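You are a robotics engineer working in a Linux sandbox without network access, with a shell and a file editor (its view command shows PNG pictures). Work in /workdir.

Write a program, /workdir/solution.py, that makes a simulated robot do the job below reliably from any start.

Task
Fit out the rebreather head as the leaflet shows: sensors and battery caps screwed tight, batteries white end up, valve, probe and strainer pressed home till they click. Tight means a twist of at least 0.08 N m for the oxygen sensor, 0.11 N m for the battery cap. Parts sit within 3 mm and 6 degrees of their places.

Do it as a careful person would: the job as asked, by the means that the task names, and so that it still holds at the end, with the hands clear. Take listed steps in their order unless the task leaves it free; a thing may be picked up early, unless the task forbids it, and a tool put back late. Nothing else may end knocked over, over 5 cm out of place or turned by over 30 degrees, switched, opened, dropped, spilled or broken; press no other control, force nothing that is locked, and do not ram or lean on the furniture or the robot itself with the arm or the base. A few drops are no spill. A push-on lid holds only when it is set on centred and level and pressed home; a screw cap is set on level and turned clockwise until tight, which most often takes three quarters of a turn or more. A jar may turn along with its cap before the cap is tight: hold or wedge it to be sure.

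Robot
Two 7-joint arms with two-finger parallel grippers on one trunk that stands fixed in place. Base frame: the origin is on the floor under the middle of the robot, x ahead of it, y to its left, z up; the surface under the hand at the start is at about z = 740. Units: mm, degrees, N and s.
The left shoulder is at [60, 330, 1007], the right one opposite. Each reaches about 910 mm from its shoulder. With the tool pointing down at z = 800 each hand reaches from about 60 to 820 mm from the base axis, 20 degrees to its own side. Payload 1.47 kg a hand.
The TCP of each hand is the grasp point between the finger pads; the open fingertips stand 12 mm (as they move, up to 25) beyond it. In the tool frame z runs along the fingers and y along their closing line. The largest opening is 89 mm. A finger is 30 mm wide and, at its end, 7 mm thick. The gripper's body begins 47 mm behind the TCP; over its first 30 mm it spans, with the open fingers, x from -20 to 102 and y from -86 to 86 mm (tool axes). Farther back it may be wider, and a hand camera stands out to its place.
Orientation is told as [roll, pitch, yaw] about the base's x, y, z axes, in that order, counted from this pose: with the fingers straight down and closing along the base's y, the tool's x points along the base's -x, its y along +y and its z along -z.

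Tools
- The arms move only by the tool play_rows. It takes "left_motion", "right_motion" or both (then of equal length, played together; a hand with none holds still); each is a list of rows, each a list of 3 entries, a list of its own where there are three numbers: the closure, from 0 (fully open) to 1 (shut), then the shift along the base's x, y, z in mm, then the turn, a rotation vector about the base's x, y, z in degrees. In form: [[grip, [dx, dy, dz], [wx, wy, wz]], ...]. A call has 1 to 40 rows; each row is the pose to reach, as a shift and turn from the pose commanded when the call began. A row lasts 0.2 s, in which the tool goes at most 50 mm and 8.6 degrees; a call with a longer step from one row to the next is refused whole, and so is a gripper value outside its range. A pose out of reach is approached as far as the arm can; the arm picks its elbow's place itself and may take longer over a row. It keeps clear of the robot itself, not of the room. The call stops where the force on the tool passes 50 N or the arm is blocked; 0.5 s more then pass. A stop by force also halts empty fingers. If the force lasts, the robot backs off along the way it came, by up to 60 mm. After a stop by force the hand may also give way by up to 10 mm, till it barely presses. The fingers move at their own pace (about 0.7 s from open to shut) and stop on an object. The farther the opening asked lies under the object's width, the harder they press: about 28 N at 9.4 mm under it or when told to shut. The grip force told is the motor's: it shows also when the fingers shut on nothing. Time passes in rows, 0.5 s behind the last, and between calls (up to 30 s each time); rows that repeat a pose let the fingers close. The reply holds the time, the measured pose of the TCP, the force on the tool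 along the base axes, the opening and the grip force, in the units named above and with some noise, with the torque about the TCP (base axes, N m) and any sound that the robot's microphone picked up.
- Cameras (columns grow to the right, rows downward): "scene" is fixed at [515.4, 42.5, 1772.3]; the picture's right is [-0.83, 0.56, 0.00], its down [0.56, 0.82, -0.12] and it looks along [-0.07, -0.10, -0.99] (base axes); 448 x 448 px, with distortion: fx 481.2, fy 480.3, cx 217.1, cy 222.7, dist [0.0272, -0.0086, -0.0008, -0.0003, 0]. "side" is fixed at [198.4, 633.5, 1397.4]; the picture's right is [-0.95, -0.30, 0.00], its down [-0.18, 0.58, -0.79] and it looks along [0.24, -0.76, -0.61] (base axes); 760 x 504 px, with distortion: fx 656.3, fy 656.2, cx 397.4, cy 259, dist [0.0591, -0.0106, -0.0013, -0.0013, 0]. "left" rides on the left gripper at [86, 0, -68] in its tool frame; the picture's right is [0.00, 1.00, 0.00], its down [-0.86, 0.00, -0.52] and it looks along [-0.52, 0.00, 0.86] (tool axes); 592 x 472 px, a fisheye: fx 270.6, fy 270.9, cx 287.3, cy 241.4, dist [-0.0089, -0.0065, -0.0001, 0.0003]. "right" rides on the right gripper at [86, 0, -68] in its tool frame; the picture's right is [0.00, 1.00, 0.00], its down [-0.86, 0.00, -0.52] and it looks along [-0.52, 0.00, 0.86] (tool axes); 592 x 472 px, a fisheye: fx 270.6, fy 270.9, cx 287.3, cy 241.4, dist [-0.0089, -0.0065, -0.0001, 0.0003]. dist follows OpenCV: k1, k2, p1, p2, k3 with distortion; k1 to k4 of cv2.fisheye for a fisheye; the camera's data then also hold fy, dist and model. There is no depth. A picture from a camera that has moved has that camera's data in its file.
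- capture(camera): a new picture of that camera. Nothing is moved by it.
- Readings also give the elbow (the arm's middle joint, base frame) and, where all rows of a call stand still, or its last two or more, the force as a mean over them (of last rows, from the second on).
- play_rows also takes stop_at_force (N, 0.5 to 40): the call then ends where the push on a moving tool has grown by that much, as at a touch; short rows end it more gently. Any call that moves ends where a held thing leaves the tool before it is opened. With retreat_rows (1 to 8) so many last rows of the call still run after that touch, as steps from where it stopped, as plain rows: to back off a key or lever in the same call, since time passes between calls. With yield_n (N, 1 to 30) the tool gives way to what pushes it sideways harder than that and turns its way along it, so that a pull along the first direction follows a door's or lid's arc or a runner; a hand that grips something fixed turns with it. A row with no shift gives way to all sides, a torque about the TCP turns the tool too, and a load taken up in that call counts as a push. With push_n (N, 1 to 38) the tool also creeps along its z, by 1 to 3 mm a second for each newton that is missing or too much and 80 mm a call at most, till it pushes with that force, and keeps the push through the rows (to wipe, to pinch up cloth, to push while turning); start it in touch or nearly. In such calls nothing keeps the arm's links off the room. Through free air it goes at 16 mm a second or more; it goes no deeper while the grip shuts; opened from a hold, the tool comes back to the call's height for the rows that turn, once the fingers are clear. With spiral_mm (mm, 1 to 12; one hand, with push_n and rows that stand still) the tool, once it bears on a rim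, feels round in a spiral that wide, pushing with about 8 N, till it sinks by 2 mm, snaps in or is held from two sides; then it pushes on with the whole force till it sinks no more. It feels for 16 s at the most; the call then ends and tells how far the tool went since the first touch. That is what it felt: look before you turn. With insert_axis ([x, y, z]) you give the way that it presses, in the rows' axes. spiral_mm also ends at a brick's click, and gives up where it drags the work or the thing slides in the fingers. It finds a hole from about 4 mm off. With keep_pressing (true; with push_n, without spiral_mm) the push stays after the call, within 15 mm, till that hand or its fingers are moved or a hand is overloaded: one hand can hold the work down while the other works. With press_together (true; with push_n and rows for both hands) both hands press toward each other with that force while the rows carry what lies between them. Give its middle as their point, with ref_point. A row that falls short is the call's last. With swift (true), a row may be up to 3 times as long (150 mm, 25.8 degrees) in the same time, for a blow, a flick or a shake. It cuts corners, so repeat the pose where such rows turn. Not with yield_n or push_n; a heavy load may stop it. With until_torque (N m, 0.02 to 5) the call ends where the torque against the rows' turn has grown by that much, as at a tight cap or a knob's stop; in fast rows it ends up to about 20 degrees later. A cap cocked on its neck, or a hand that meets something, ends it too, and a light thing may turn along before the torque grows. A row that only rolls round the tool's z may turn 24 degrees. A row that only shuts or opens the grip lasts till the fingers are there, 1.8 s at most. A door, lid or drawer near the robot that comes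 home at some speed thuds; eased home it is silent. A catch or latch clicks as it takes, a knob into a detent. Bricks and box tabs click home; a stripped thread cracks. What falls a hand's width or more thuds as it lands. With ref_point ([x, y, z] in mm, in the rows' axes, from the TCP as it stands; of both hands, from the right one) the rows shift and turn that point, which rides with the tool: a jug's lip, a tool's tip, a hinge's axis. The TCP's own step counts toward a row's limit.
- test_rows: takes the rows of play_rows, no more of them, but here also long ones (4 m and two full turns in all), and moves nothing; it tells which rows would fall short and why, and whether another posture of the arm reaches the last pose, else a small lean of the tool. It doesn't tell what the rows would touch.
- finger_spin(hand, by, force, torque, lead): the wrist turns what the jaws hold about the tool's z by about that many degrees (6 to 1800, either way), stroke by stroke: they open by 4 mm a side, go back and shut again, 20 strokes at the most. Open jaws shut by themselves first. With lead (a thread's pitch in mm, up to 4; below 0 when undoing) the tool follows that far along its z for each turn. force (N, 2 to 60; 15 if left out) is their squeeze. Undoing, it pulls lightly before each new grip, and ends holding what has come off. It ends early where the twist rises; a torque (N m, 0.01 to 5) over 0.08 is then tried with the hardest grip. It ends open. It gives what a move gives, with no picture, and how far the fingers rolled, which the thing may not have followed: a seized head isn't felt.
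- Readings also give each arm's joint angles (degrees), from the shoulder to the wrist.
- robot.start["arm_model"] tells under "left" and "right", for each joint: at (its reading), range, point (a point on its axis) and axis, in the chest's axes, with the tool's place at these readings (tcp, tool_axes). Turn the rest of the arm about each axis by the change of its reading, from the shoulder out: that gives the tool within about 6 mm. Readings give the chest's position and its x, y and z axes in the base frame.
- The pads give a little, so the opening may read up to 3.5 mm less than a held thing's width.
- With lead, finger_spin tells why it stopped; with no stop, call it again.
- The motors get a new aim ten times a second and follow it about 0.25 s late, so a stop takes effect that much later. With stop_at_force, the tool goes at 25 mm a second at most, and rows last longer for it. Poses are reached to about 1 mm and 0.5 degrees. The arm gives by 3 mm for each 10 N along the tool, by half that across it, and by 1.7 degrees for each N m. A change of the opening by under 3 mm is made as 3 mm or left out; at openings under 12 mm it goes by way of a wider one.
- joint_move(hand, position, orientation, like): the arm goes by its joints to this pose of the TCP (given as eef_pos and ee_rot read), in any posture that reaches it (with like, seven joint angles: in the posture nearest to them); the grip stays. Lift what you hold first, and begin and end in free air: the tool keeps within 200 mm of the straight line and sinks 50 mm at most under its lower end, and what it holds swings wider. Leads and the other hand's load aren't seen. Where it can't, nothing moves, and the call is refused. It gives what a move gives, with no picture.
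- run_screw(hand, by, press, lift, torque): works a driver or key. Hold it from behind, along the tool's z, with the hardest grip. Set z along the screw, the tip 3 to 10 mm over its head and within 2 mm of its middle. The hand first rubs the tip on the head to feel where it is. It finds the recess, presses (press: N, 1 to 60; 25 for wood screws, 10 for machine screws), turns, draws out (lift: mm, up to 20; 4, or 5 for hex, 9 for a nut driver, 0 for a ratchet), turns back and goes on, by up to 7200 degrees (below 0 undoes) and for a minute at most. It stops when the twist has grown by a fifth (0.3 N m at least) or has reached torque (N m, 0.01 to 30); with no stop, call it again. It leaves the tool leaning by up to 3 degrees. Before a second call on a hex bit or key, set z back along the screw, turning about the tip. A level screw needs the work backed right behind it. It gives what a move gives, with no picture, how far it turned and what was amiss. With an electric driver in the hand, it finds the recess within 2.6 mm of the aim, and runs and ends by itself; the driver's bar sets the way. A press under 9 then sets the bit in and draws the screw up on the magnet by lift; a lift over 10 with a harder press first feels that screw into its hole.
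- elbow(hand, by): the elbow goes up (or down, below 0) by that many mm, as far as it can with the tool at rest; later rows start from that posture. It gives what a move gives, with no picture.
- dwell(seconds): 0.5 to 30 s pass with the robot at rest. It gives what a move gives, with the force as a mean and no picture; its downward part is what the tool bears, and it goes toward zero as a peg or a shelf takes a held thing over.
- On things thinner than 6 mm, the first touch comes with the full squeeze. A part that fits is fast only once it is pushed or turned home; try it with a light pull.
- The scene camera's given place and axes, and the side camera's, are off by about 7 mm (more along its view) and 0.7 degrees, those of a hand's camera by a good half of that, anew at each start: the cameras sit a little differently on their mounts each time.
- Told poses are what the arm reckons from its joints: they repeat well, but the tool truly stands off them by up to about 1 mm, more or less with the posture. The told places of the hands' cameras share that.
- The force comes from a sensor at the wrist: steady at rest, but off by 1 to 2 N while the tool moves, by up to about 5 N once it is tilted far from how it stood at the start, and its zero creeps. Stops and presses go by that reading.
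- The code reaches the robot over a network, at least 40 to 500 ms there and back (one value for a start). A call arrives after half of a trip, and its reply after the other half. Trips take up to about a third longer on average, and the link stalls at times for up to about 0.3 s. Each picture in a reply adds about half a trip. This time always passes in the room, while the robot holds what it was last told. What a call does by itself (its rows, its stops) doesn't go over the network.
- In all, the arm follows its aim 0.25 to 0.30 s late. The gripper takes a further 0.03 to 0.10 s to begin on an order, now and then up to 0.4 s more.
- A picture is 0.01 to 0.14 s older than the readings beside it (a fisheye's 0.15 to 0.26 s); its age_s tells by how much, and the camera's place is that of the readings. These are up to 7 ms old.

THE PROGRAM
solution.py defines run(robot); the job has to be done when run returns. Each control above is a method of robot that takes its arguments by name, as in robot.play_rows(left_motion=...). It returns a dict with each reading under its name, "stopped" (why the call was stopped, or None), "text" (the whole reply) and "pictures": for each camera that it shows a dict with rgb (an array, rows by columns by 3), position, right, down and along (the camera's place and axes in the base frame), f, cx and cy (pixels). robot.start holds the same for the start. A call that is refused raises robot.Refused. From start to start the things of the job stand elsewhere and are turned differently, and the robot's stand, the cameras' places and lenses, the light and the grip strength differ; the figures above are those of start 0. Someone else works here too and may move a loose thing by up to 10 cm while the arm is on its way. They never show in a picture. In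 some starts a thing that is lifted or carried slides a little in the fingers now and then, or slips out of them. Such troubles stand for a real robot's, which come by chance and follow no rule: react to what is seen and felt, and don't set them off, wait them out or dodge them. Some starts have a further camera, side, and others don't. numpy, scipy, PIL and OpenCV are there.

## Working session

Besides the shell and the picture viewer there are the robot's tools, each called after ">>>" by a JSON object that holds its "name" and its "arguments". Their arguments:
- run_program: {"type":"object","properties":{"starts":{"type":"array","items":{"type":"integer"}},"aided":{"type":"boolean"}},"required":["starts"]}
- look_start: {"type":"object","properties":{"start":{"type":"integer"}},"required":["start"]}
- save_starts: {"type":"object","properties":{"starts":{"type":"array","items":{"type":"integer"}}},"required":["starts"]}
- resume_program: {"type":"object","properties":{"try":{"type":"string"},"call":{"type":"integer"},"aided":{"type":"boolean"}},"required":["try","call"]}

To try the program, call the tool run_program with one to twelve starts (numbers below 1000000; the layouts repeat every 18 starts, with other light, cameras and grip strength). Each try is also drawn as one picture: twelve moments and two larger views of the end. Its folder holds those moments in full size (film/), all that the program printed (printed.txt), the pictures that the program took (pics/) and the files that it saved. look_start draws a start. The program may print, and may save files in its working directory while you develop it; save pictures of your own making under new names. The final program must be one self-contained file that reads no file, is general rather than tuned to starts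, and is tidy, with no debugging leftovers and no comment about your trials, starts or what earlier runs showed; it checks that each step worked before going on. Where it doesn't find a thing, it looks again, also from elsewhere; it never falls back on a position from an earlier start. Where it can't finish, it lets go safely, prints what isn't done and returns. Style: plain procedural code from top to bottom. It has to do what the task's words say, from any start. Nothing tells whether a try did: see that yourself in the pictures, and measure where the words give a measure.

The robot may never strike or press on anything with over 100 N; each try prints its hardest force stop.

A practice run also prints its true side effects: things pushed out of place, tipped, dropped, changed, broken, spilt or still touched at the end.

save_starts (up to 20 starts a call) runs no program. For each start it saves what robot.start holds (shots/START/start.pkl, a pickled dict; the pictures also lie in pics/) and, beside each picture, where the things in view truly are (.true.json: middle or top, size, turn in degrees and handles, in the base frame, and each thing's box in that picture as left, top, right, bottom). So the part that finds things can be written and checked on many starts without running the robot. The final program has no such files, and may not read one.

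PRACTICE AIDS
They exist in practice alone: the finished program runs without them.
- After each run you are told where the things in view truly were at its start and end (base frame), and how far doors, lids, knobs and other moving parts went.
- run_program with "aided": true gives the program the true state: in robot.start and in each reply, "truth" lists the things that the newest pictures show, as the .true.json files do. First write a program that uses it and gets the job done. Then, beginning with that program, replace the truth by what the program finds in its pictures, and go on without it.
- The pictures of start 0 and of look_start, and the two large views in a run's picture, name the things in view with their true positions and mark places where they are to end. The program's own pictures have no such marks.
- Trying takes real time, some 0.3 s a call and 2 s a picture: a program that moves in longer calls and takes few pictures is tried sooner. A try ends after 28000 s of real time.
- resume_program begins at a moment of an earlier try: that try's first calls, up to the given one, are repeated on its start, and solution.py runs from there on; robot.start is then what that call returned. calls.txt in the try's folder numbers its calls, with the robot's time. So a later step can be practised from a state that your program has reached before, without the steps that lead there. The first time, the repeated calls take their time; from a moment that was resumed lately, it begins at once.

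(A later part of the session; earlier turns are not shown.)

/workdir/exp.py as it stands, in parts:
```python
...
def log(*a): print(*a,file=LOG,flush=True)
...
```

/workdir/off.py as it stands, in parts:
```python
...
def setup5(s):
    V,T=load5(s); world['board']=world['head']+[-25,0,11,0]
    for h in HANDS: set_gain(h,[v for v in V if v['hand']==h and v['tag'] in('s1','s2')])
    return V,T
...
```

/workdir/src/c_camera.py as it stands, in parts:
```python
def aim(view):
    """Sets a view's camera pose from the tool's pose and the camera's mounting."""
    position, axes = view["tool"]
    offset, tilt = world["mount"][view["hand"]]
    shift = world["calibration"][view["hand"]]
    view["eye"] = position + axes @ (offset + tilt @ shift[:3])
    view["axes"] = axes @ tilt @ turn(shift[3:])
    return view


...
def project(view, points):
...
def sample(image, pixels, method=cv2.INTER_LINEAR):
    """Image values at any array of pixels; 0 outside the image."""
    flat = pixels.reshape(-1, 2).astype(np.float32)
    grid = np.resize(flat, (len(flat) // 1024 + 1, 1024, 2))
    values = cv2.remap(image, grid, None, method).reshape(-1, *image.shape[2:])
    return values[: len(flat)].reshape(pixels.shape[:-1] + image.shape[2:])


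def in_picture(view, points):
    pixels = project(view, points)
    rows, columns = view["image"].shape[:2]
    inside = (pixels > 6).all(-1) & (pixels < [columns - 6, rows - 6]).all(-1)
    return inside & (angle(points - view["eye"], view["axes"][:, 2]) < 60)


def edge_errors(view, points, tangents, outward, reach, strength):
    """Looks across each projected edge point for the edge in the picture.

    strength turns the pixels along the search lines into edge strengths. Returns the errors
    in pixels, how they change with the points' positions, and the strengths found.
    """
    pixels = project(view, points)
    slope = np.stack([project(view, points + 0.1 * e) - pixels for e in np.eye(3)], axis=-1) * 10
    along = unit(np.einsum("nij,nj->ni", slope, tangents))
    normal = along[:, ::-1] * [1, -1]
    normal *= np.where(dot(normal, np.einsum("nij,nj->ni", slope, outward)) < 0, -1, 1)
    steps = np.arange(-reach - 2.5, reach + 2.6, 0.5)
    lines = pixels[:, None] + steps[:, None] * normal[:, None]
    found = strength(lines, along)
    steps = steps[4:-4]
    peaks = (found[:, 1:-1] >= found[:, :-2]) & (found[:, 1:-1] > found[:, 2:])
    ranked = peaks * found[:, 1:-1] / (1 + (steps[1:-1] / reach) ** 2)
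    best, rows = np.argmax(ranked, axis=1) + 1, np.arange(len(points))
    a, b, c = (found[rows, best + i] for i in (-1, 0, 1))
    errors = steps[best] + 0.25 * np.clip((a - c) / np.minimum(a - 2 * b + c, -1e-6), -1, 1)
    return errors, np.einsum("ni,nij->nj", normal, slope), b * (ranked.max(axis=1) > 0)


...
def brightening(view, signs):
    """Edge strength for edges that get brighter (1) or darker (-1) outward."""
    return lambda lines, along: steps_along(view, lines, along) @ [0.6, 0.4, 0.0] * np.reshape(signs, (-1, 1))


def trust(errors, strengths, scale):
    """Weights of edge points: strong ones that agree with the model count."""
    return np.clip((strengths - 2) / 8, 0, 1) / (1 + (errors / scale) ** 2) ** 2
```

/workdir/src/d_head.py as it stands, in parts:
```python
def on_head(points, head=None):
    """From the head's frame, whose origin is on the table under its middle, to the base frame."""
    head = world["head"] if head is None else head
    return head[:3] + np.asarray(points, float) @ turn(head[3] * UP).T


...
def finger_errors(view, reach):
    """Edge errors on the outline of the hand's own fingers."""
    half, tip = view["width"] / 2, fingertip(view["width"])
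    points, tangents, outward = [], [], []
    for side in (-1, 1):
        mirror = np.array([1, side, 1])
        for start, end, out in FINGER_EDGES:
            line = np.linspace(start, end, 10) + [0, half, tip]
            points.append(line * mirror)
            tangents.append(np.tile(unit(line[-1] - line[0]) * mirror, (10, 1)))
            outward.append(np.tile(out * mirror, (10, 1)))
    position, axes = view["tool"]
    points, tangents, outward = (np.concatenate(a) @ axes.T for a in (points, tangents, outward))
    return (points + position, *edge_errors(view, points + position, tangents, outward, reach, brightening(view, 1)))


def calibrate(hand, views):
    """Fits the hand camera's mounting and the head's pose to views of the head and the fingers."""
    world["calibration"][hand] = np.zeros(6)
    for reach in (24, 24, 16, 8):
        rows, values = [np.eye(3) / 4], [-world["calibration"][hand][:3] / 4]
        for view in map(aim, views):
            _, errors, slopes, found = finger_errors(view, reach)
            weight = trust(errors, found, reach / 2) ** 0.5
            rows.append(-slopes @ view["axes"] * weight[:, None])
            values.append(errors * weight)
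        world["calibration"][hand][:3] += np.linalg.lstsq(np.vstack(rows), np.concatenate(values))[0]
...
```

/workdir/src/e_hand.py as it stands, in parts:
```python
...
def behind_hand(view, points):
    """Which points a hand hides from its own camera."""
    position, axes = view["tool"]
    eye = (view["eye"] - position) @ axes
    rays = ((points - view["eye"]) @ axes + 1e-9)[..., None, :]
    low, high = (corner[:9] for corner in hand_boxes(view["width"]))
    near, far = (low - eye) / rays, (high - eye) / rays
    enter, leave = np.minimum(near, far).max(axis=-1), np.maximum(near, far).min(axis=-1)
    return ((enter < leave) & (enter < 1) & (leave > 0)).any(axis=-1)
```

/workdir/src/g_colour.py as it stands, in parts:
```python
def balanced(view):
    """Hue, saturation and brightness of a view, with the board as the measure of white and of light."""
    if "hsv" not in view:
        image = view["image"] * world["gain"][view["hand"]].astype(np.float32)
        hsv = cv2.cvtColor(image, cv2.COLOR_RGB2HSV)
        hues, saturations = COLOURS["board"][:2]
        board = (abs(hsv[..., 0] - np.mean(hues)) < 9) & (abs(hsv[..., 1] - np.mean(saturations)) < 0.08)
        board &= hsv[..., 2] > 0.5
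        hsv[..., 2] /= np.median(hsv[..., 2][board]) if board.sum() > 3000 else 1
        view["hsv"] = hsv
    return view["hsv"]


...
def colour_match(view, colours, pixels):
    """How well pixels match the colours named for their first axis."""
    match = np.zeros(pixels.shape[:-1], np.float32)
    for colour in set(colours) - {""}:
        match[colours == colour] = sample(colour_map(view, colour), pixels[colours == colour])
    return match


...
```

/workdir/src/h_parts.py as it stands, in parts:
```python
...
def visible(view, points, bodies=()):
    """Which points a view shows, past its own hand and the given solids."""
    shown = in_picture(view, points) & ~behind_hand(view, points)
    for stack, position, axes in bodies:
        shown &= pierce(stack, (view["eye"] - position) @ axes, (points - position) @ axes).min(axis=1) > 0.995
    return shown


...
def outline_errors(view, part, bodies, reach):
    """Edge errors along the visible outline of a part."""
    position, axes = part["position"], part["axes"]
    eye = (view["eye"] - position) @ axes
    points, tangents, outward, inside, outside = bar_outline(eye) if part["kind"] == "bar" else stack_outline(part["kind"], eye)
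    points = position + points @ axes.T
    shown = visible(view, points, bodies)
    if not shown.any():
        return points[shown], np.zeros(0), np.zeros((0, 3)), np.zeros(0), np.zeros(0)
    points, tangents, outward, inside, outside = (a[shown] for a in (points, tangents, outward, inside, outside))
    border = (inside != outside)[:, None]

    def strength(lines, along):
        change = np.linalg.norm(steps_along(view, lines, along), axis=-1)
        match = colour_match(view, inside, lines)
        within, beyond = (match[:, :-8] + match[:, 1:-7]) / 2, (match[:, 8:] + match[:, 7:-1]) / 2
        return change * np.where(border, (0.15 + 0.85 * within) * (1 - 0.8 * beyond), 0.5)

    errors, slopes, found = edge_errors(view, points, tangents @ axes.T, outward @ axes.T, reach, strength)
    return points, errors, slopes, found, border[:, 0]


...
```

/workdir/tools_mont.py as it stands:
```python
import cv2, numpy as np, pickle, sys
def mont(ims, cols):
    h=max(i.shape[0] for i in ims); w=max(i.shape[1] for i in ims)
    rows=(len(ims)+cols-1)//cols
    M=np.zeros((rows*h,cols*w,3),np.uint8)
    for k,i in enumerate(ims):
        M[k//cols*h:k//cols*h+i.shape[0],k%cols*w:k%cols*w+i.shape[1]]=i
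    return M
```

View /workdir/v/a.png

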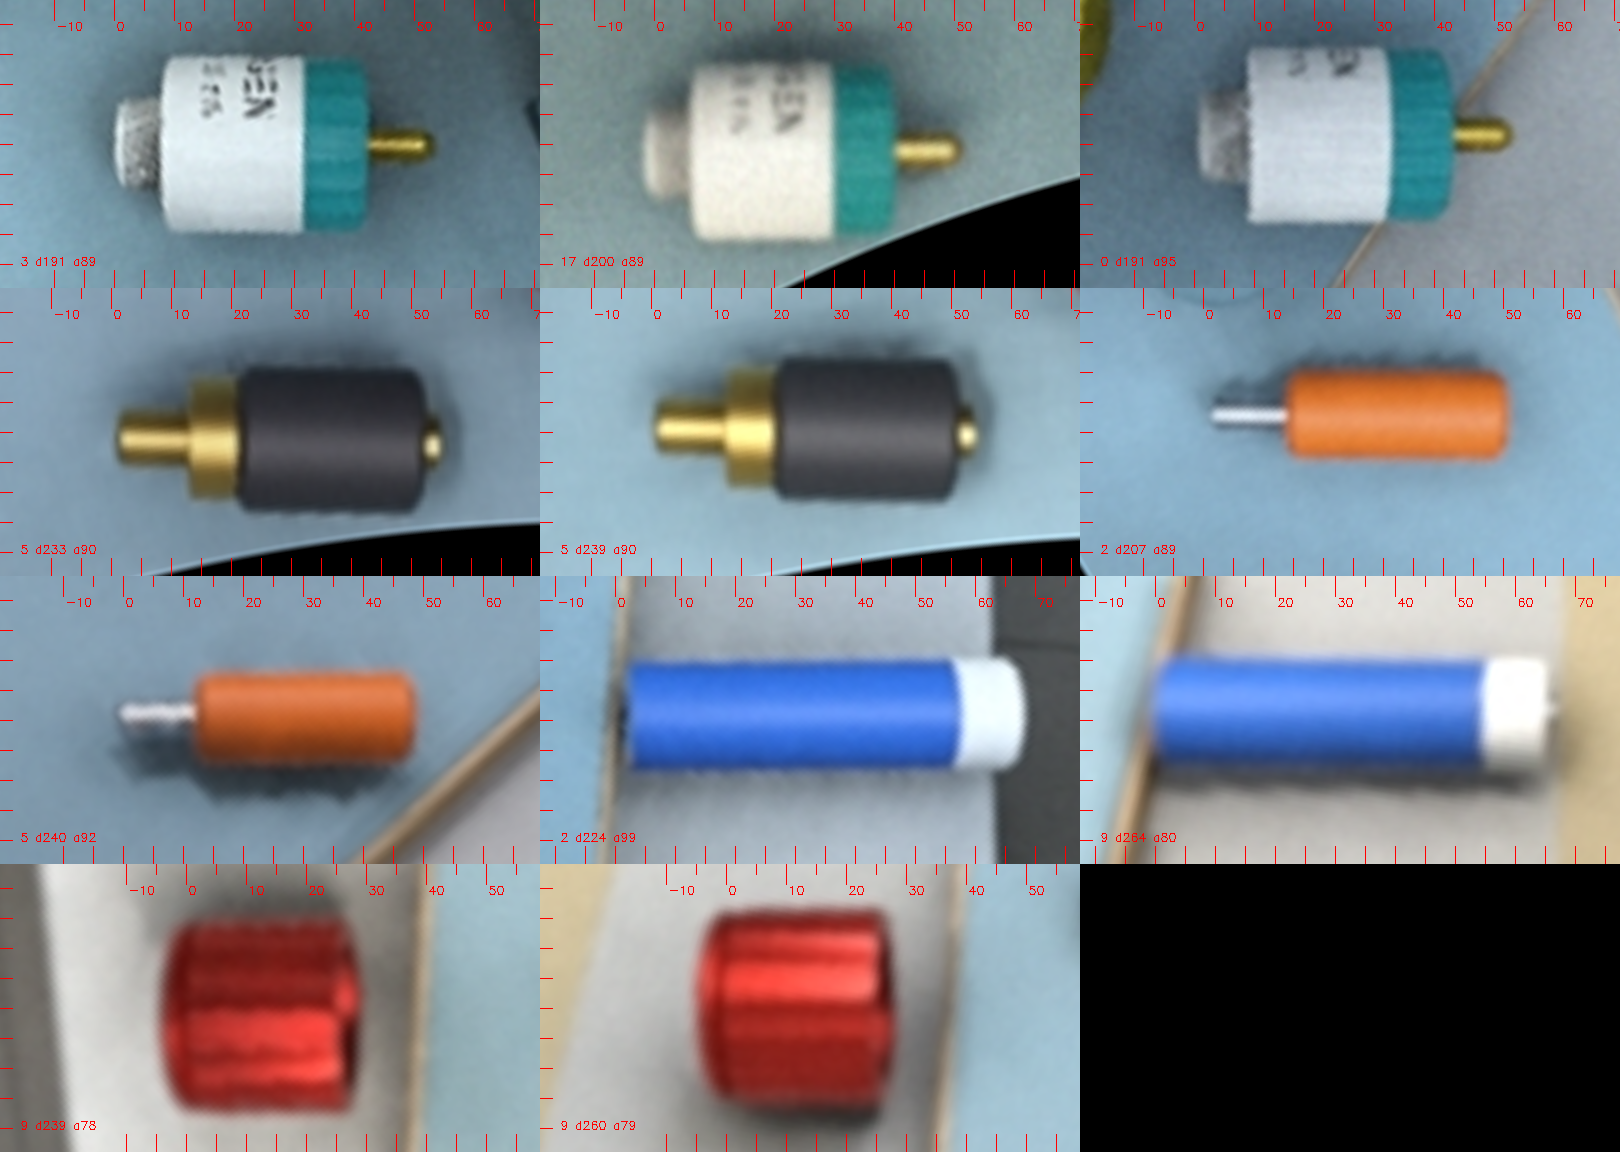

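```bash
cd /workdir; cat > t4.py <<'E'
exec(open('/workdir/off.py').read())
ims=[]
for s,h in ((0,'right'),(5,'left'),(17,'right'),(9,'left')):
    V,T=setup5(s); v=[v for v in V if v['tag']=='s2' and v['hand']==h][0]
    im=v['rgb'][:,:,::-1].copy()
    L=[t for t in T if 'leaflet' in t['name']]
    if L:
        t=L[0]; pose=np.array([*t['centre'][:2],740,t['yaw']+90])
        for p in [(-96.5,y,0) for y in range(-210,211,30)]+[(-96.5+193*k,y,265*k) for y in(-210,210) for k in np.linspace(0,1,10)]:
            u=project(v,on_head(p,pose)); cv2.circle(im,tuple(map(int,u)),1,(0,0,255),-1)
    ims.append(im)
cv2.imwrite('v/a.png',mont(ims,2))
E
python3 t4.py
```

```text
(no output)
```

View /workdir/v/a.png

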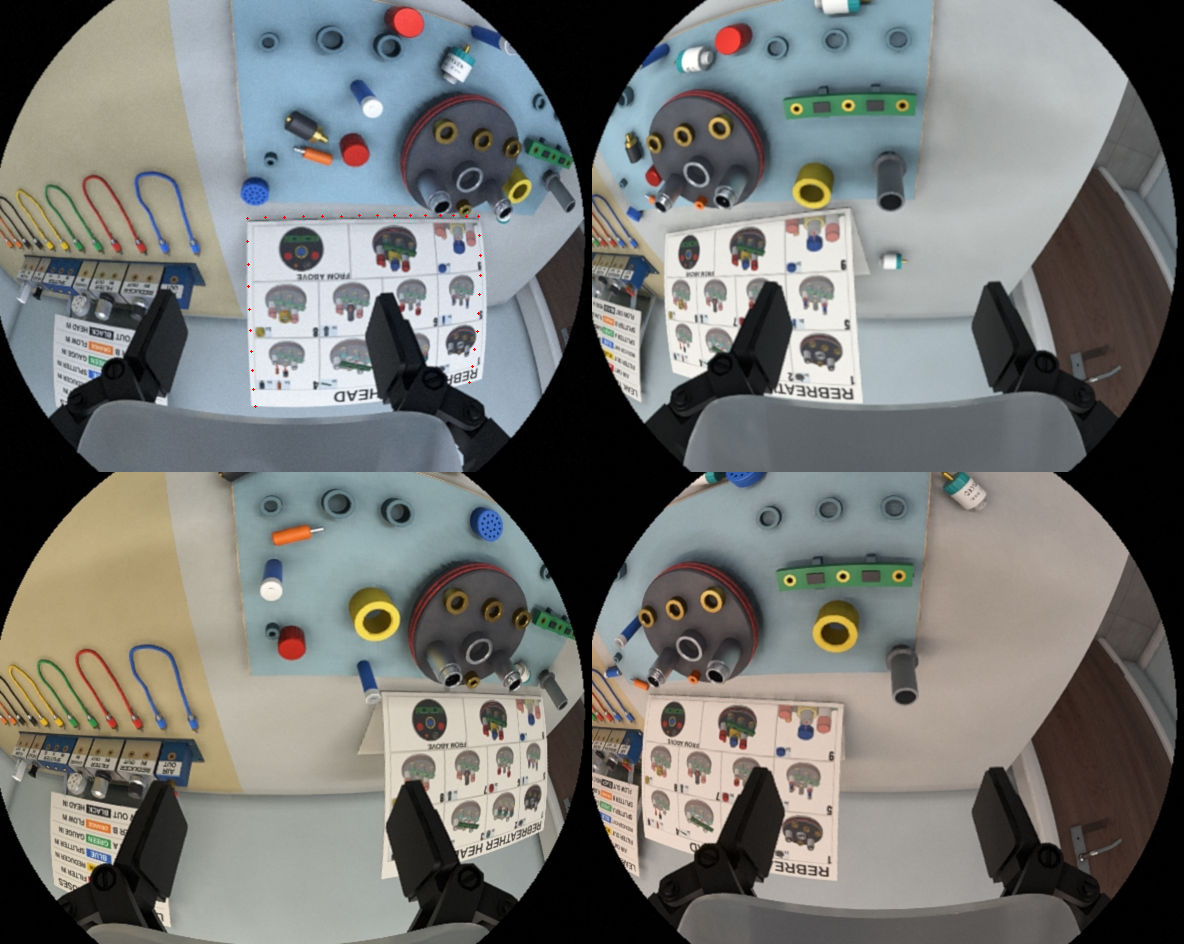

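```bash
cd /workdir; cat > t4.py <<'E'
exec(open('/workdir/off.py').read())
from scipy.optimize import minimize
for s in (0,5,17,9,2,13):
    V,T=setup5(s); W=[v for v in V if v['tag'] in('s1','s2')]
    for v in W: v['light']=np.log(v['image'].mean(-1)+10)
    def sc(p,d=4):
        pose=np.array([p[0],p[1],740,p[2]]); up=np.array([np.sin(np.radians(p[3])),0,np.cos(np.radians(p[3]))]); w=p[4]/2
        I=[(0,y,0)+up*(p[5]+d) for y in np.linspace(-190,190,20)]+[up*t+[0,k*(w-d),0] for k in(-1,1) for t in np.linspace(20,280,20)]
        O=[(0,y,0)+up*(p[5]-d) for y in np.linspace(-190,190,20)]+[up*t+[0,k*(w+d),0] for k in(-1,1) for t in np.linspace(20,280,20)]
        I,O=on_head(I,pose),on_head(O,pose)
        return -sum((np.clip(sample(v['light'],project(v,I))-sample(v['light'],project(v,O)),-.15,.15)*in_picture(v,I)).mean() for v in W)
    H=world['head']; rng=np.random.default_rng(0)
    C=np.array([H[0]+160,H[1],0,33,420,0])+rng.uniform(-1,1,(1500,6))*[30,110,8,6,0,0]
    C=C[np.argsort([sc(c,7) for c in C])[:6]]
    R=[minimize(sc,c,args=(3,),method='Nelder-Mead',options=dict(initial_simplex=np.vstack([c,c+np.diag([5,5,2,2,4,2])]),maxfev=300)) for c in C]
    r=min(R,key=lambda r:r.fun); print(s,r.x-[H[0],H[1],0,0,0,0],'%.2f'%r.fun)
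E
time python3 t4.py
```

```text
0 [153.65 -76.32   2.95  29.02 424.08   0.66] -0.52
5 [163.07 -23.85   8.28  29.15 422.2    5.47] -0.53
17 [153.06  67.2    0.64  33.6  416.16   1.85] -0.24
9 [170.74 -36.05  -4.83  29.43 424.69   3.38] -0.50
2 [163.34  -8.76   2.17  30.48 421.59   6.54] -0.53
13 [176.97 -14.97   2.12  29.33 422.38   8.19] -0.53
real	0m36.179s
user	0m33.943s
sys	0m2.385s
```

```bash
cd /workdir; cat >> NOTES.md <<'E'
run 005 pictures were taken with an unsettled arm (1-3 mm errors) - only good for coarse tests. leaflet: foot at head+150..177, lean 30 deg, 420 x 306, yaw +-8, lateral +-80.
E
cat > src/a_base.py <<'E'
"""Fits out the rebreather head in the order of its leaflet.

The hand cameras are calibrated on the head itself. Each part is found by its colour and its
outline, taken by the top (a lying one by way of the other hand), set into its socket under a
force guard, and then screwed tight or pressed home. All poses are (position, axes) pairs.
"""

import functools
import itertools

import cv2
import numpy as np
from scipy.spatial.transform import Rotation

HANDS = ("left", "right")
SIDE = {"left": 1, "right": -1}
AHEAD, LEFT, UP = np.eye(3)
TOOL_DOWN = np.diag([-1.0, 1.0, -1.0])
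FULL_OPENING = 88.8

world = {}


class Setback(Exception):
    """A step did not go as it should."""


def unit(v):
    v = np.asarray(v, float)
    return v / (np.linalg.norm(v, axis=-1, keepdims=True) + 1e-12)


def length(v):
    return np.linalg.norm(v, axis=-1)


def dot(a, b):
    return np.sum(a * b, axis=-1, keepdims=True)


def across(v, axis):
    """The part of v that is square to a unit axis."""
    return v - axis * dot(v, axis)


def angle(a, b):
    return np.degrees(np.arccos(np.clip(dot(unit(a), unit(b))[..., 0], -1, 1)))


def turn(vector):
    """Rotation matrix of a rotation vector in degrees."""
    return Rotation.from_rotvec(np.array(vector, float), degrees=True).as_matrix()


def turn_vector(matrix):
    return Rotation.from_matrix(matrix).as_rotvec(degrees=True)


def swing(a, b):
    """Shortest rotation vector that takes direction a to direction b."""
    return unit(np.cross(a, b)) * angle(a, b)


def frame(z, x):
    """Axes with the given z, and x as near as possible to the given one."""
    z = unit(z)
    x = unit(across(np.asarray(x, float), z))
    return np.stack([x, np.cross(z, x), z], axis=-1)


def heading(degrees):
    a = np.radians(degrees)
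    return np.stack([np.cos(a), np.sin(a), np.zeros_like(a)], axis=-1)


def spread(low, high, step):
    """The middles of equal pieces of a range."""
    count = max(1, round((high - low) / step))
    return low + (np.arange(count) + 0.5) * (high - low) / count


def marks(low, high, step):
    """Evenly spaced values from one end of a range to the other."""
    return np.linspace(low, high, int(np.ceil((high - low) / step)) + 1)


def grid(xs, ys, zs):
    return np.stack(np.meshgrid(xs, ys, zs), axis=-1).reshape(-1, 3).astype(float)


def placed(points, position, axes):
    """Points of a body in the outer frame, for one pose of it or for many."""
    return position[..., None, :] + points @ np.swapaxes(axes, -1, -2)


def standing(points, spot):
    """The same for a body that stands level at a spot: x, y, z and heading."""
    return spot[:3] + np.asarray(points, float) @ turn(spot[3] * UP).T


def other(hand):
    return HANDS[hand == "left"]
E
cat > src/b_data.py <<'E'
TABLE_Z = 740.0
BOARD_HALF, BOARD_HEIGHT = np.array([140.0, 280.0]), 11.0
BOARD_COLOUR = np.array([0.72, 0.90, 1.0])
HEAD_RADIUS, HEAD_HEIGHT = 88.0, 53.0
HEAD_ON_BOARD = np.array([25.0, 0.0, 0.0])
LEAFLET_HALF, LEAFLET_LENGTH, LEAFLET_SLOPE = 211.0, 306.0, np.array([0.5, 0.0, 0.866])

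# Holders and rests in the board's frame: x, y, height over the board, radius.
HOLDERS = [(-85, y, 9, 12) for y in (125, 185, 245)] + [(-85, y, 18, 13.5) for y in (-125, -185)]
HOLDERS += [(-85, -245, 11, 10), (60, -245, 18, 8)] + [(x, y, 12, 6) for x in (-28, -2) for y in (167, 223)]

# Sockets in the head's frame: x, y, height of the rim over the table, outer and inner radius.
SOCKETS = {
    "left sensor": (-42, 56, 61, 13.7, 8.7),
    "middle sensor": (-42, 0, 61, 13.7, 8.7),
    "right sensor": (-42, -56, 61, 13.7, 8.7),
    "valve": (66, 22, 65, 10.7, 5.5),
    "probe": (66, -24, 65, 7.8, 3.2),
    "left battery": (28, 54, 103, 11.7, 9.8),
    "right battery": (28, -54, 103, 11.7, 9.8),
    "tube": (12, 0, 67, 19.8, 15.9),
}

# Places of the parts: kind, socket, and the heights of the part's foot over the table when it
# bears on the rim, when it is set in, and when it is home.
PLACES = {
    "left sensor": ("sensor", "left sensor", 61, 56, 53),
    "middle sensor": ("sensor", "middle sensor", 61, 56, 53),
    "right sensor": ("sensor", "right sensor", 61, 56, 53),
    "contact bar": ("bar", "middle sensor", 105, 95, 95),
    "valve": ("valve", "valve", 65, 53, 53),
    "probe": ("probe", "probe", 65, 53, 53),
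    "left battery": ("battery", "left battery", 103, 51, 51),
    "right battery": ("battery", "right battery", 103, 51, 51),
    "left cap": ("cap", "left battery", 103, 96, 93),
    "right cap": ("cap", "right battery", 103, 96, 93),
    "tube": ("tube", "tube", 67, 51, 51),
    "sleeve": ("sleeve", "tube", 131, 71, 71),
    "strainer": ("strainer", "tube", 131, 119, 119),
}
STEPS = [
    ["middle sensor", "left sensor", "right sensor"],
    ["contact bar"],
    ["valve", "probe"],
    ["left battery", "right battery"],
    ["left cap", "right cap"],
    ["tube"],
    ["sleeve"],
    ["strainer"],
]
TORQUES = {"sensor": 0.17, "cap": 0.22}
THREAD_LEAD = 1.0
PRESSES = {"valve": 25, "probe": 20, "strainer": 20}

# Round parts as stacks of cylinders from the foot up: from, to, radius, colour.
STACKS = {
    "sleeve": [(0, 36, 25, "yellow")],
    "cap": [(0, 28, 16.3, "red")],
    "probe": [(0, 12, 2.5, "steel"), (12, 49, 7.5, "orange")],
    "sensor": [(0, 8, 8, "white"), (8, 31, 14.5, "white"), (31, 42, 14.3, "teal"), (42, 52, 2.7, "brass")],
    "strainer": [(0, 17, 19, "blue")],
    "battery": [(0, 55, 9, "blue"), (55, 65, 9, "white")],
    "valve": [(0, 12, 5, "brass"), (12, 20, 10, "brass"), (20, 50, 12.3, "dark"), (50, 53, 4, "brass")],
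    "tube": [(0, 16, 15, "grey"), (16, 20, 21, "grey"), (20, 80, 15, "grey")],
}
BAR_HALF = np.array([12.0, 70.0, 6.0])

# Radius of the opening in the foot and in the top.
BORES = {"cap": (12.5, 0), "tube": (12, 12), "sleeve": (16, 16), "strainer": (15.5, 0)}

# The colour that gives a part away, and how far over the foot it lies; the plainest come first.
KEY_COLOURS = {
    "bar": ("green", 6),
    "sleeve": ("yellow", 18),
    "cap": ("red", 14),
    "probe": ("orange", 30),
    "sensor": ("teal", 37),
    "strainer": ("blue", 8),
    "battery": ("blue", 27),
    "valve": ("brass", 14),
    "tube": ("grey", 40),
}

# Where the fingers take a part: from, to, its width there, and how far they reach over its top.
GRIPS = {
    "sensor": (8, 42, 29, 12),
    "bar": (0, 12, 24, 9),
    "valve": (20, 50, 25, 12),
    "probe": (12, 49, 15, 13),
    "battery": (0, 65, 18, 11),
    "cap": (0, 28, 33, 12),
    "tube": (20, 80, 30, 18),
    "sleeve": (0, 36, 50, 11),
    "strainer": (0, 17, 38, 11),
}

# Ranges of hue, saturation and brightness in a picture that is balanced on the board.
COLOURS = {
    "green": ((135, 162), (0.3, 1), (0.15, 2)),
    "yellow": ((42, 62), (0.5, 1), (0.25, 3)),
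    "brass": ((35, 62), (0.35, 1), (0.25, 3)),
    "orange": ((14, 32), (0.5, 1), (0.4, 3)),
    "red": ((-12, 8), (0.45, 1), (0.12, 3)),
    "teal": ((170, 192), (0.5, 1), (0.2, 2)),
    "blue": ((212, 238), (0.42, 1), (0.2, 3)),
    "board": ((194, 208), (0.22, 0.36), (0.7, 1.4)),
    "grey": ((207, 240), (0.12, 0.32), (0.45, 0.92)),
    "dark": ((-180, 180), (0, 0.35), (0, 0.55)),
    "white": ((-180, 180), (0, 0.12), (0.8, 3)),
    "steel": ((-180, 180), (0, 0.2), (0, 3)),
}

# Outline of a finger as its camera sees it, from the tip of the pad: start, end, outward direction.
FINGER_EDGES = [
    ((-10, 0, -2.2), (10, 0, -2.2), (0, 0, 1)),
    ((-14.5, 0, -24), (-14.5, 0, -7), (0, -1, 0)),
    ((15, 3.0, -2.0), (15, 5.5, -2.0), (0, 0, 1)),
    ((15, 7.5, -13), (15, 7.5, -4), (0, 1, 0)),
]
E
rm src/c_camera.py src/d_head.py src/e_hand.py src/f_shapes.py src/g_colour.py src/h_parts.py
cat > src/c_shapes.py <<'E'
# Shapes of the parts, the head and the hand


def height(kind):
    return 2 * BAR_HALF[2] if kind == "bar" else STACKS[kind][-1][1]


def middle(part):
    return part["position"] + part["axes"][:, 2] * height(part["kind"]) / 2


def in_base(part, position, axes):
    """A part given in some frame, brought out of it."""
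    return dict(part, position=position + axes @ part["position"], axes=axes @ part["axes"])


def in_frame(part, position, axes):
    return dict(part, position=(part["position"] - position) @ axes, axes=axes.T @ part["axes"])


def at_place(place, level):
    """The part of a place with its foot at a height over the table."""
    kind, socket = PLACES[place][:2]
    head = world["head"]
    return dict(kind=kind, position=standing([*SOCKETS[socket][:2], level], head), axes=turn(head[3] * UP))


def fitted_parts():
    return [at_place(place, level) for place, level in world["fitted"].items()]


def held_parts():
    return [in_base(part, *tool(hand)) for hand, part in world["held"].items()]


def stack_skin(stack, bores, step):
    """Patches of a stack's surface, as rows of point, normal, area and colour."""
    rows = []
    radii = [bores[0]] + [section[2] for section in stack] + [bores[1]]
    for i, (low, high, radius, colour) in enumerate(stack):
        bands = spread(low, high, step)
        rings = [(z, radius, 0, (high - low) / len(bands)) for z in bands]
        for z, inner, facing in ((low, radii[i], -1), (high, radii[i + 2], 1)):
            if inner < radius - 1:
                bands = spread(inner, radius, step)
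                rings += [(z, r, facing, (radius - inner) / len(bands)) for r in bands]
        for z, r, facing, breadth in rings:
            spokes = heading(spread(0, 360, min(np.degrees(step / r), 60)) + 7 * z)
            area = 2 * np.pi * r * breadth / len(spokes)
            rows += [(r * s + z * UP, facing * UP if facing else s, area, colour) for s in spokes]
    return rows


@functools.cache
def skin(kind, step=7.0):
    """Points, normals, areas and colours of a part's surface in its own frame."""
    if kind != "bar":
        rows = stack_skin(STACKS[kind], BORES.get(kind, (0, 0)), step)
    else:
        rows = []
        for i, sign in itertools.product(range(3), (-1, 1)):
            spans = [[sign * h] if j == i else spread(-h, h, step) for j, h in enumerate(BAR_HALF)]
            rows += [(p + BAR_HALF[2] * UP, sign * np.eye(3)[i], step**2, "green") for p in grid(*spans)]
    return [np.array(column) for column in zip(*rows)]


@functools.cache
def cylinder_shell(low, high, radius):
    """Points close together on the wall and the top of a cylinder."""
    rings = [(z, radius) for z in marks(low, high, 5)] + [(high, r) for r in np.arange(radius - 6, 0, -6)]
    return np.concatenate([r * heading(spread(0, 360, min(230 / r, 60))) + z * UP for z, r in rings])


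def box_shell(low, high, step):
    points = grid(*(marks(a, b, step) for a, b in zip(low, high)))
    return points[(np.isclose(points, low) | np.isclose(points, high)).any(axis=1)]


def shell(part):
    """Points close together on a part's surface."""
    if part["kind"] == "bar":
        points = box_shell(-BAR_HALF, BAR_HALF, 4) + BAR_HALF[2] * UP
    else:
        points = np.concatenate([cylinder_shell(*section[:3]) for section in STACKS[part["kind"]]])
    return placed(points, part["position"], part["axes"])


def solids(parts, head=True):
    """The given parts and the head as stacks of cylinders, each with its pose."""
    found = []
    for part in parts:
        if part["kind"] == "bar":
            lengthwise = frame(part["axes"][:, 1], part["axes"][:, 0])
            found += [([(-70, 70, 7)], middle(part) + x * part["axes"][:, 0], lengthwise) for x in (-6, 6)]
        else:
            found.append((STACKS[part["kind"]], part["position"], part["axes"]))
    if head:
        found.append(([(BOARD_HEIGHT, HEAD_HEIGHT, HEAD_RADIUS)], world["head"][:3], np.eye(3)))
        for name, (x, y, top, outer, _) in SOCKETS.items():
            stack = [(HEAD_HEIGHT, top, outer)] + [(HEAD_HEIGHT, top - 11, 15)] * ("battery" in name)
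            found.append((stack, standing([x, y, 0], world["head"]), np.eye(3)))
    return found


def distance_to(bodies, points):
    """Distance of points from the nearest of some solids; 0 inside."""
    nearest = np.full(points.shape[:-1], np.inf)
    for stack, position, axes in bodies:
        local = (points - position) @ axes
        for low, high, radius, *_ in stack:
            along = np.maximum(abs(local[..., 2] - (low + high) / 2) - (high - low) / 2, 0)
            nearest = np.minimum(nearest, np.hypot(np.maximum(length(local[..., :2]) - radius, 0), along))
    return nearest


def pierce(stack, eye, points, shrink=0.0):
    """How far along the rays from eye to points each cylinder of a stack is met; inf if it isn't."""
    low, high, radius = (np.array([section[:3] for section in stack]) + np.array([1, -1, -1]) * shrink).T
    rays = (points - eye + 1e-9)[:, None]
    a, b = np.sum(rays[..., :2] ** 2, axis=-1), rays[..., :2] @ eye[:2]
    square = b * b - a * (eye[:2] @ eye[:2] - radius**2)
    root, ends = np.sqrt(abs(square)), np.stack([low - eye[2], high - eye[2]])[:, None] / rays[..., 2]
    enter = np.maximum((-b - root) / a, ends.min(axis=0))
    leave = np.minimum((-b + root) / a, ends.max(axis=0))
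    return np.where((square > 0) & (enter < leave) & (leave > 0), enter, np.inf)


def ground(points):
    """Height of the table, the board or the head's disc under points."""
    board, head = world["board"], world["head"]
    over_board = (abs((points - board[:3]) @ turn(board[3] * UP))[..., :2] < BOARD_HALF).all(axis=-1)
    over_head = length(points[..., :2] - head[:2]) < HEAD_RADIUS - 3
    return TABLE_Z + np.where(over_head, HEAD_HEIGHT, over_board * BOARD_HEIGHT)


@functools.cache
def rims(kind):
    """The circular edges of a round part: points, tangents, outward directions, and which are bores."""
    stack, rows = STACKS[kind], []
    for i, (low, high, radius, _) in enumerate(stack):
        for z, facing in ((low, -1), (high, 1)):
            step = radius - (stack[i + facing][2] if 0 <= i + facing < len(stack) else 0)
            for s in heading(spread(0, 360, 140 / radius)) if step >= 0 else ():
                rounding = 0.25 * (step > 1) * (s + facing * UP)
                rows.append((radius * s + z * UP - rounding, np.cross(UP, s), s + facing * UP, 0))
    for radius, z, facing in zip(BORES.get(kind, ()), (0, height(kind)), (-1, 1)):
        for s in heading(spread(0, 360, 10)) if radius else ():
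            rows.append((radius * s + z * UP, np.cross(UP, s), -s, facing))
    return [np.array(column) for column in zip(*rows)]


def stack_outline(kind, eye):
    """Edges of a round part seen from eye: points, tangents, outward directions, colours in and out."""
    stack = STACKS[kind]
    points, tangents, outward, bore = rims(kind)
    facing = bore * (eye[2] - points[:, 2]) >= 0
    pieces = [(points[facing], tangents[facing], outward[facing])]
    bearing, distance = np.degrees(np.arctan2(eye[1], eye[0])), length(eye[:2])
    for low, high, radius, _ in stack:
        if distance > 1.5 * radius:
            for s in heading(bearing + np.degrees(np.arccos(radius / distance)) * np.array([-1, 1])):
                line = radius * s + spread(low + 0.5, high - 0.5, 2.5)[:, None] * UP
                pieces.append((line, 0 * line + UP, 0 * line + s))
    points, tangents, outward = (np.concatenate(column) for column in zip(*pieces))
    beside = unit(np.cross(points - eye, tangents))
    beside *= np.sign(dot(beside, outward))
    colours = np.array([section[3] for section in stack] + [""])
    hits = [pierce(stack, eye, points + shift * beside) for shift in (-0.9, 0.9)]
    inside, outside = (colours[np.where(np.isinf(t.min(axis=1)), -1, t.argmin(axis=1))] for t in hits)
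    keep = (pierce(stack, eye, points, 0.5).min(axis=1) > 1) & (inside != "")
    return points[keep], tangents[keep], beside[keep], inside[keep], outside[keep]


def bar_outline(eye):
    """The same for the contact bar: its box against the background, and its eyelets."""
    rows, centre, axes = [], BAR_HALF[2] * UP, np.eye(3)
    for i, p, q in itertools.product(range(3), (-1, 1), (-1, 1)):
        a, b = p * axes[i - 1], q * axes[i - 2]
        if sum(normal @ (eye - centre) > abs(normal) @ BAR_HALF for normal in (a, b)) == 1:
            line = centre + (a + b) * BAR_HALF + spread(-BAR_HALF[i], BAR_HALF[i], 3)[:, None] * axes[i]
            rows += [(point, axes[i], a + b, "green", "") for point in line]
    for y, s in itertools.product((-56, 0, 56), heading(spread(0, 360, 20))):
        rows.append((2 * centre + y * LEFT + 7 * s, np.cross(UP, s), -s, "green", "brass"))
    return [np.array(column) for column in zip(*rows)]


def outline(part, eye):
    eye = (eye - part["position"]) @ part["axes"]
    points, tangents, outward, *colours = bar_outline(eye) if part["kind"] == "bar" else stack_outline(part["kind"], eye)
    return placed(points, part["position"], part["axes"]), tangents @ part["axes"].T, outward @ part["axes"].T, *colours


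def fingertip(opening):
    """How far the fingertips stand beyond the TCP."""
    return np.sqrt(55**2 - (opening / 2 - 8.95) ** 2) - 30


def hand_boxes(opening):
    """The hand as boxes in the tool frame: their low and their high corners."""
    half, tip = opening / 2, fingertip(opening)
    finger = [
        ((-15.5, half, tip - 10), (15.5, half + 7.5, tip)),
        ((-15.5, half, tip - 45), (15.5, half + 12.5, tip - 10)),
        ((-14, half, tip - 70), (14, half + 22, tip - 45)),
        ((-8, half, tip - 95), (8, 59 + 0.305 * opening, tip - 57)),
    ]
    mirrored = [((a[0], -b[1], a[2]), (b[0], -a[1], b[2])) for a, b in finger]
    body = [
        ((-29, -53, -100), (29, 53, -46)),
        ((-42, -56, -160), (42, 56, -97)),
        ((-66, -24, -122), (-29, 24, -76)),
        ((68, -19, -103), (112, 19, -61)),
        ((39, -12, -129), (84, 12, -81)),
        ((-54, -54, -290), (54, 54, -160)),
    ]
    boxes = np.array(finger + mirrored + body, float)
    return boxes[:, 0], boxes[:, 1]


@functools.cache
def hand_shell(opening):
    return np.concatenate([box_shell(low, high, 5 if high[2] > -10 else 16) for low, high in zip(*hand_boxes(opening))])


def clearance(points, poses, opening):
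    """The least distance, up to 15 mm, between points and a hand at some poses."""
    low, high = hand_boxes(opening)
    local = np.concatenate([(points - position) @ axes for position, axes in poses])
    local = local[(local[:, 2] < high[0, 2] + 15) & (abs(local[:, 1]) < high[3, 1] + 15) & (abs(local[:, 0]) < 127)]
    gaps = np.maximum(np.maximum(low - local[:, None], local[:, None] - high), 0)
    return np.sqrt(np.einsum("ijk,ijk->ij", gaps, gaps).min(initial=15**2))


def leaflet_shell():
    sheet = grid([0], marks(-LEAFLET_HALF, LEAFLET_HALF, 10), [0]) + marks(0, LEAFLET_LENGTH, 10)[:, None, None] * LEAFLET_SLOPE
    edges = grid(marks(0, 190, 10), (-LEAFLET_HALF, LEAFLET_HALF), marks(0, 260, 10))
    edges = edges[edges[:, 2] < edges[:, 0] * LEAFLET_SLOPE[2] / LEAFLET_SLOPE[0]]
    return standing(np.vstack([sheet.reshape(-1, 3), edges]), world["leaflet"]) - 3 * AHEAD


def obstacles(around, spare=None, radius=200):
    """Points on everything near a spot, except on one loose part."""
    clouds = [shell(part) for part in world["loose"] + fitted_parts() if part is not spare]
    clouds += [cylinder_shell(*section) + position for stack, position, _ in solids([]) for section in stack]
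    for x, y, top, size in HOLDERS:
        clouds.append(standing(cylinder_shell(0, top, size) + [x, y, BOARD_HEIGHT], world["board"]))
    floor = np.vstack([grid(*[marks(-span, span, span / 11)] * 2, [0]) for span in (44, 130)]) + around
    floor[:, 2] = ground(floor) - 2
    points = np.concatenate(clouds + [floor, leaflet_shell()])
    return points[length((points - around)[:, :2]) < radius]
E
cat > src/e_camera.py <<'E'
# Pictures


def aim(view):
    """Sets a view's camera pose from the tool's pose and the camera's mounting."""
    position, axes = view["tool"]
    offset, tilt = world["mount"][view["hand"]]
    shift = world["calibration"][view["hand"]]
    view["eye"] = position + axes @ (offset + tilt @ shift[:3])
    view["axes"] = axes @ tilt @ turn(shift[3:])
    return view


def make_view(hand, picture):
    view = dict(picture, hand=hand, tool=tool(hand), width=width(hand), maps={})
    view["image"] = cv2.GaussianBlur(picture["rgb"].astype(np.float32), (0, 0), 0.6)
    return aim(view)


def look(hand):
    reply = world["robot"].capture(camera=hand)
    listen(reply)
    return make_view(hand, reply["pictures"][hand])


def project(view, points):
    local = (points - view["eye"]) @ view["axes"]
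    x, y, z = local[..., 0], local[..., 1], local[..., 2]
    k = view["dist"]
    radius = np.hypot(x, y) + 1e-9
    t = np.arctan2(radius, z)
    t2 = t * t
    scale = t * (1 + t2 * (k[0] + t2 * (k[1] + t2 * (k[2] + t2 * k[3])))) / radius
    return np.stack([view["f"] * x * scale + view["cx"], view["fy"] * y * scale + view["cy"]], axis=-1)


def sample(image, pixels, method=cv2.INTER_LINEAR):
    """Image values at any array of pixels; 0 outside the image."""
    flat = pixels.reshape(-1, 2).astype(np.float32)
    table = np.resize(flat, (len(flat) // 1024 + 1, 1024, 2))
    values = cv2.remap(image, table, None, method).reshape(-1, *image.shape[2:])
    return values[: len(flat)].reshape(pixels.shape[:-1] + image.shape[2:])


def in_picture(view, points):
    pixels = project(view, points)
    rows, columns = view["image"].shape[:2]
    inside = (pixels > 6).all(-1) & (pixels < [columns - 6, rows - 6]).all(-1)
    return inside & (angle(points - view["eye"], view["axes"][:, 2]) < 59)


def behind_hand(view, points):
    """Which points a hand hides from its own camera."""
    position, axes = view["tool"]
    eye = (view["eye"] - position) @ axes
    rays = ((points - view["eye"]) @ axes + 1e-9)[..., None, :]
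    low, high = (corner[:9] for corner in hand_boxes(view["width"]))
    near, far = (low - eye) / rays, (high - eye) / rays
    enter, leave = np.minimum(near, far).max(axis=-1), np.maximum(near, far).min(axis=-1)
    return ((enter < leave) & (enter < 1) & (leave > 0)).any(axis=-1)


def visible(view, points, bodies=()):
    """Which points a view shows, past its own hand and the given solids."""
    shown = in_picture(view, points) & ~behind_hand(view, points)
    for stack, position, axes in bodies:
        hits = pierce(stack, (view["eye"] - position) @ axes, (points - position) @ axes, 0.4)
        shown &= hits.min(axis=1) > 0.998
    return shown


def set_gain(hand, views):
    """Balances a camera on the board."""
    spots = grid(marks(-120, 120, 12), marks(-264, 264, 12), [BOARD_HEIGHT])
    spots = standing(spots[abs(spots[:, 1]) > 120], world["board"])
    values = [sample(view["image"], project(view, spots[visible(view, spots)])) for view in views]
    world["gain"][hand] = BOARD_COLOUR / np.median(np.concatenate(values), axis=0)


def balanced(view):
    """Hue, saturation and brightness of a view, with the board as the measure of white and of light."""
    hsv = cv2.cvtColor(view["image"] * world["gain"][view["hand"]].astype(np.float32), cv2.COLOR_RGB2HSV)
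    hues, saturations = COLOURS["board"][:2]
    board = (abs(hsv[..., 0] - np.mean(hues)) < 9) & (abs(hsv[..., 1] - np.mean(saturations)) < 0.08)
    board &= hsv[..., 2] > 0.5
    hsv[..., 2] /= np.median(hsv[..., 2][board]) if board.sum() > 3000 else 1
    return cv2.split(hsv)


def colour_map(view, colour):
    """How well each pixel matches a colour, from 0 to 1; for "light", the logarithm of its brightness."""
    maps = view["maps"]
    if colour == "light":
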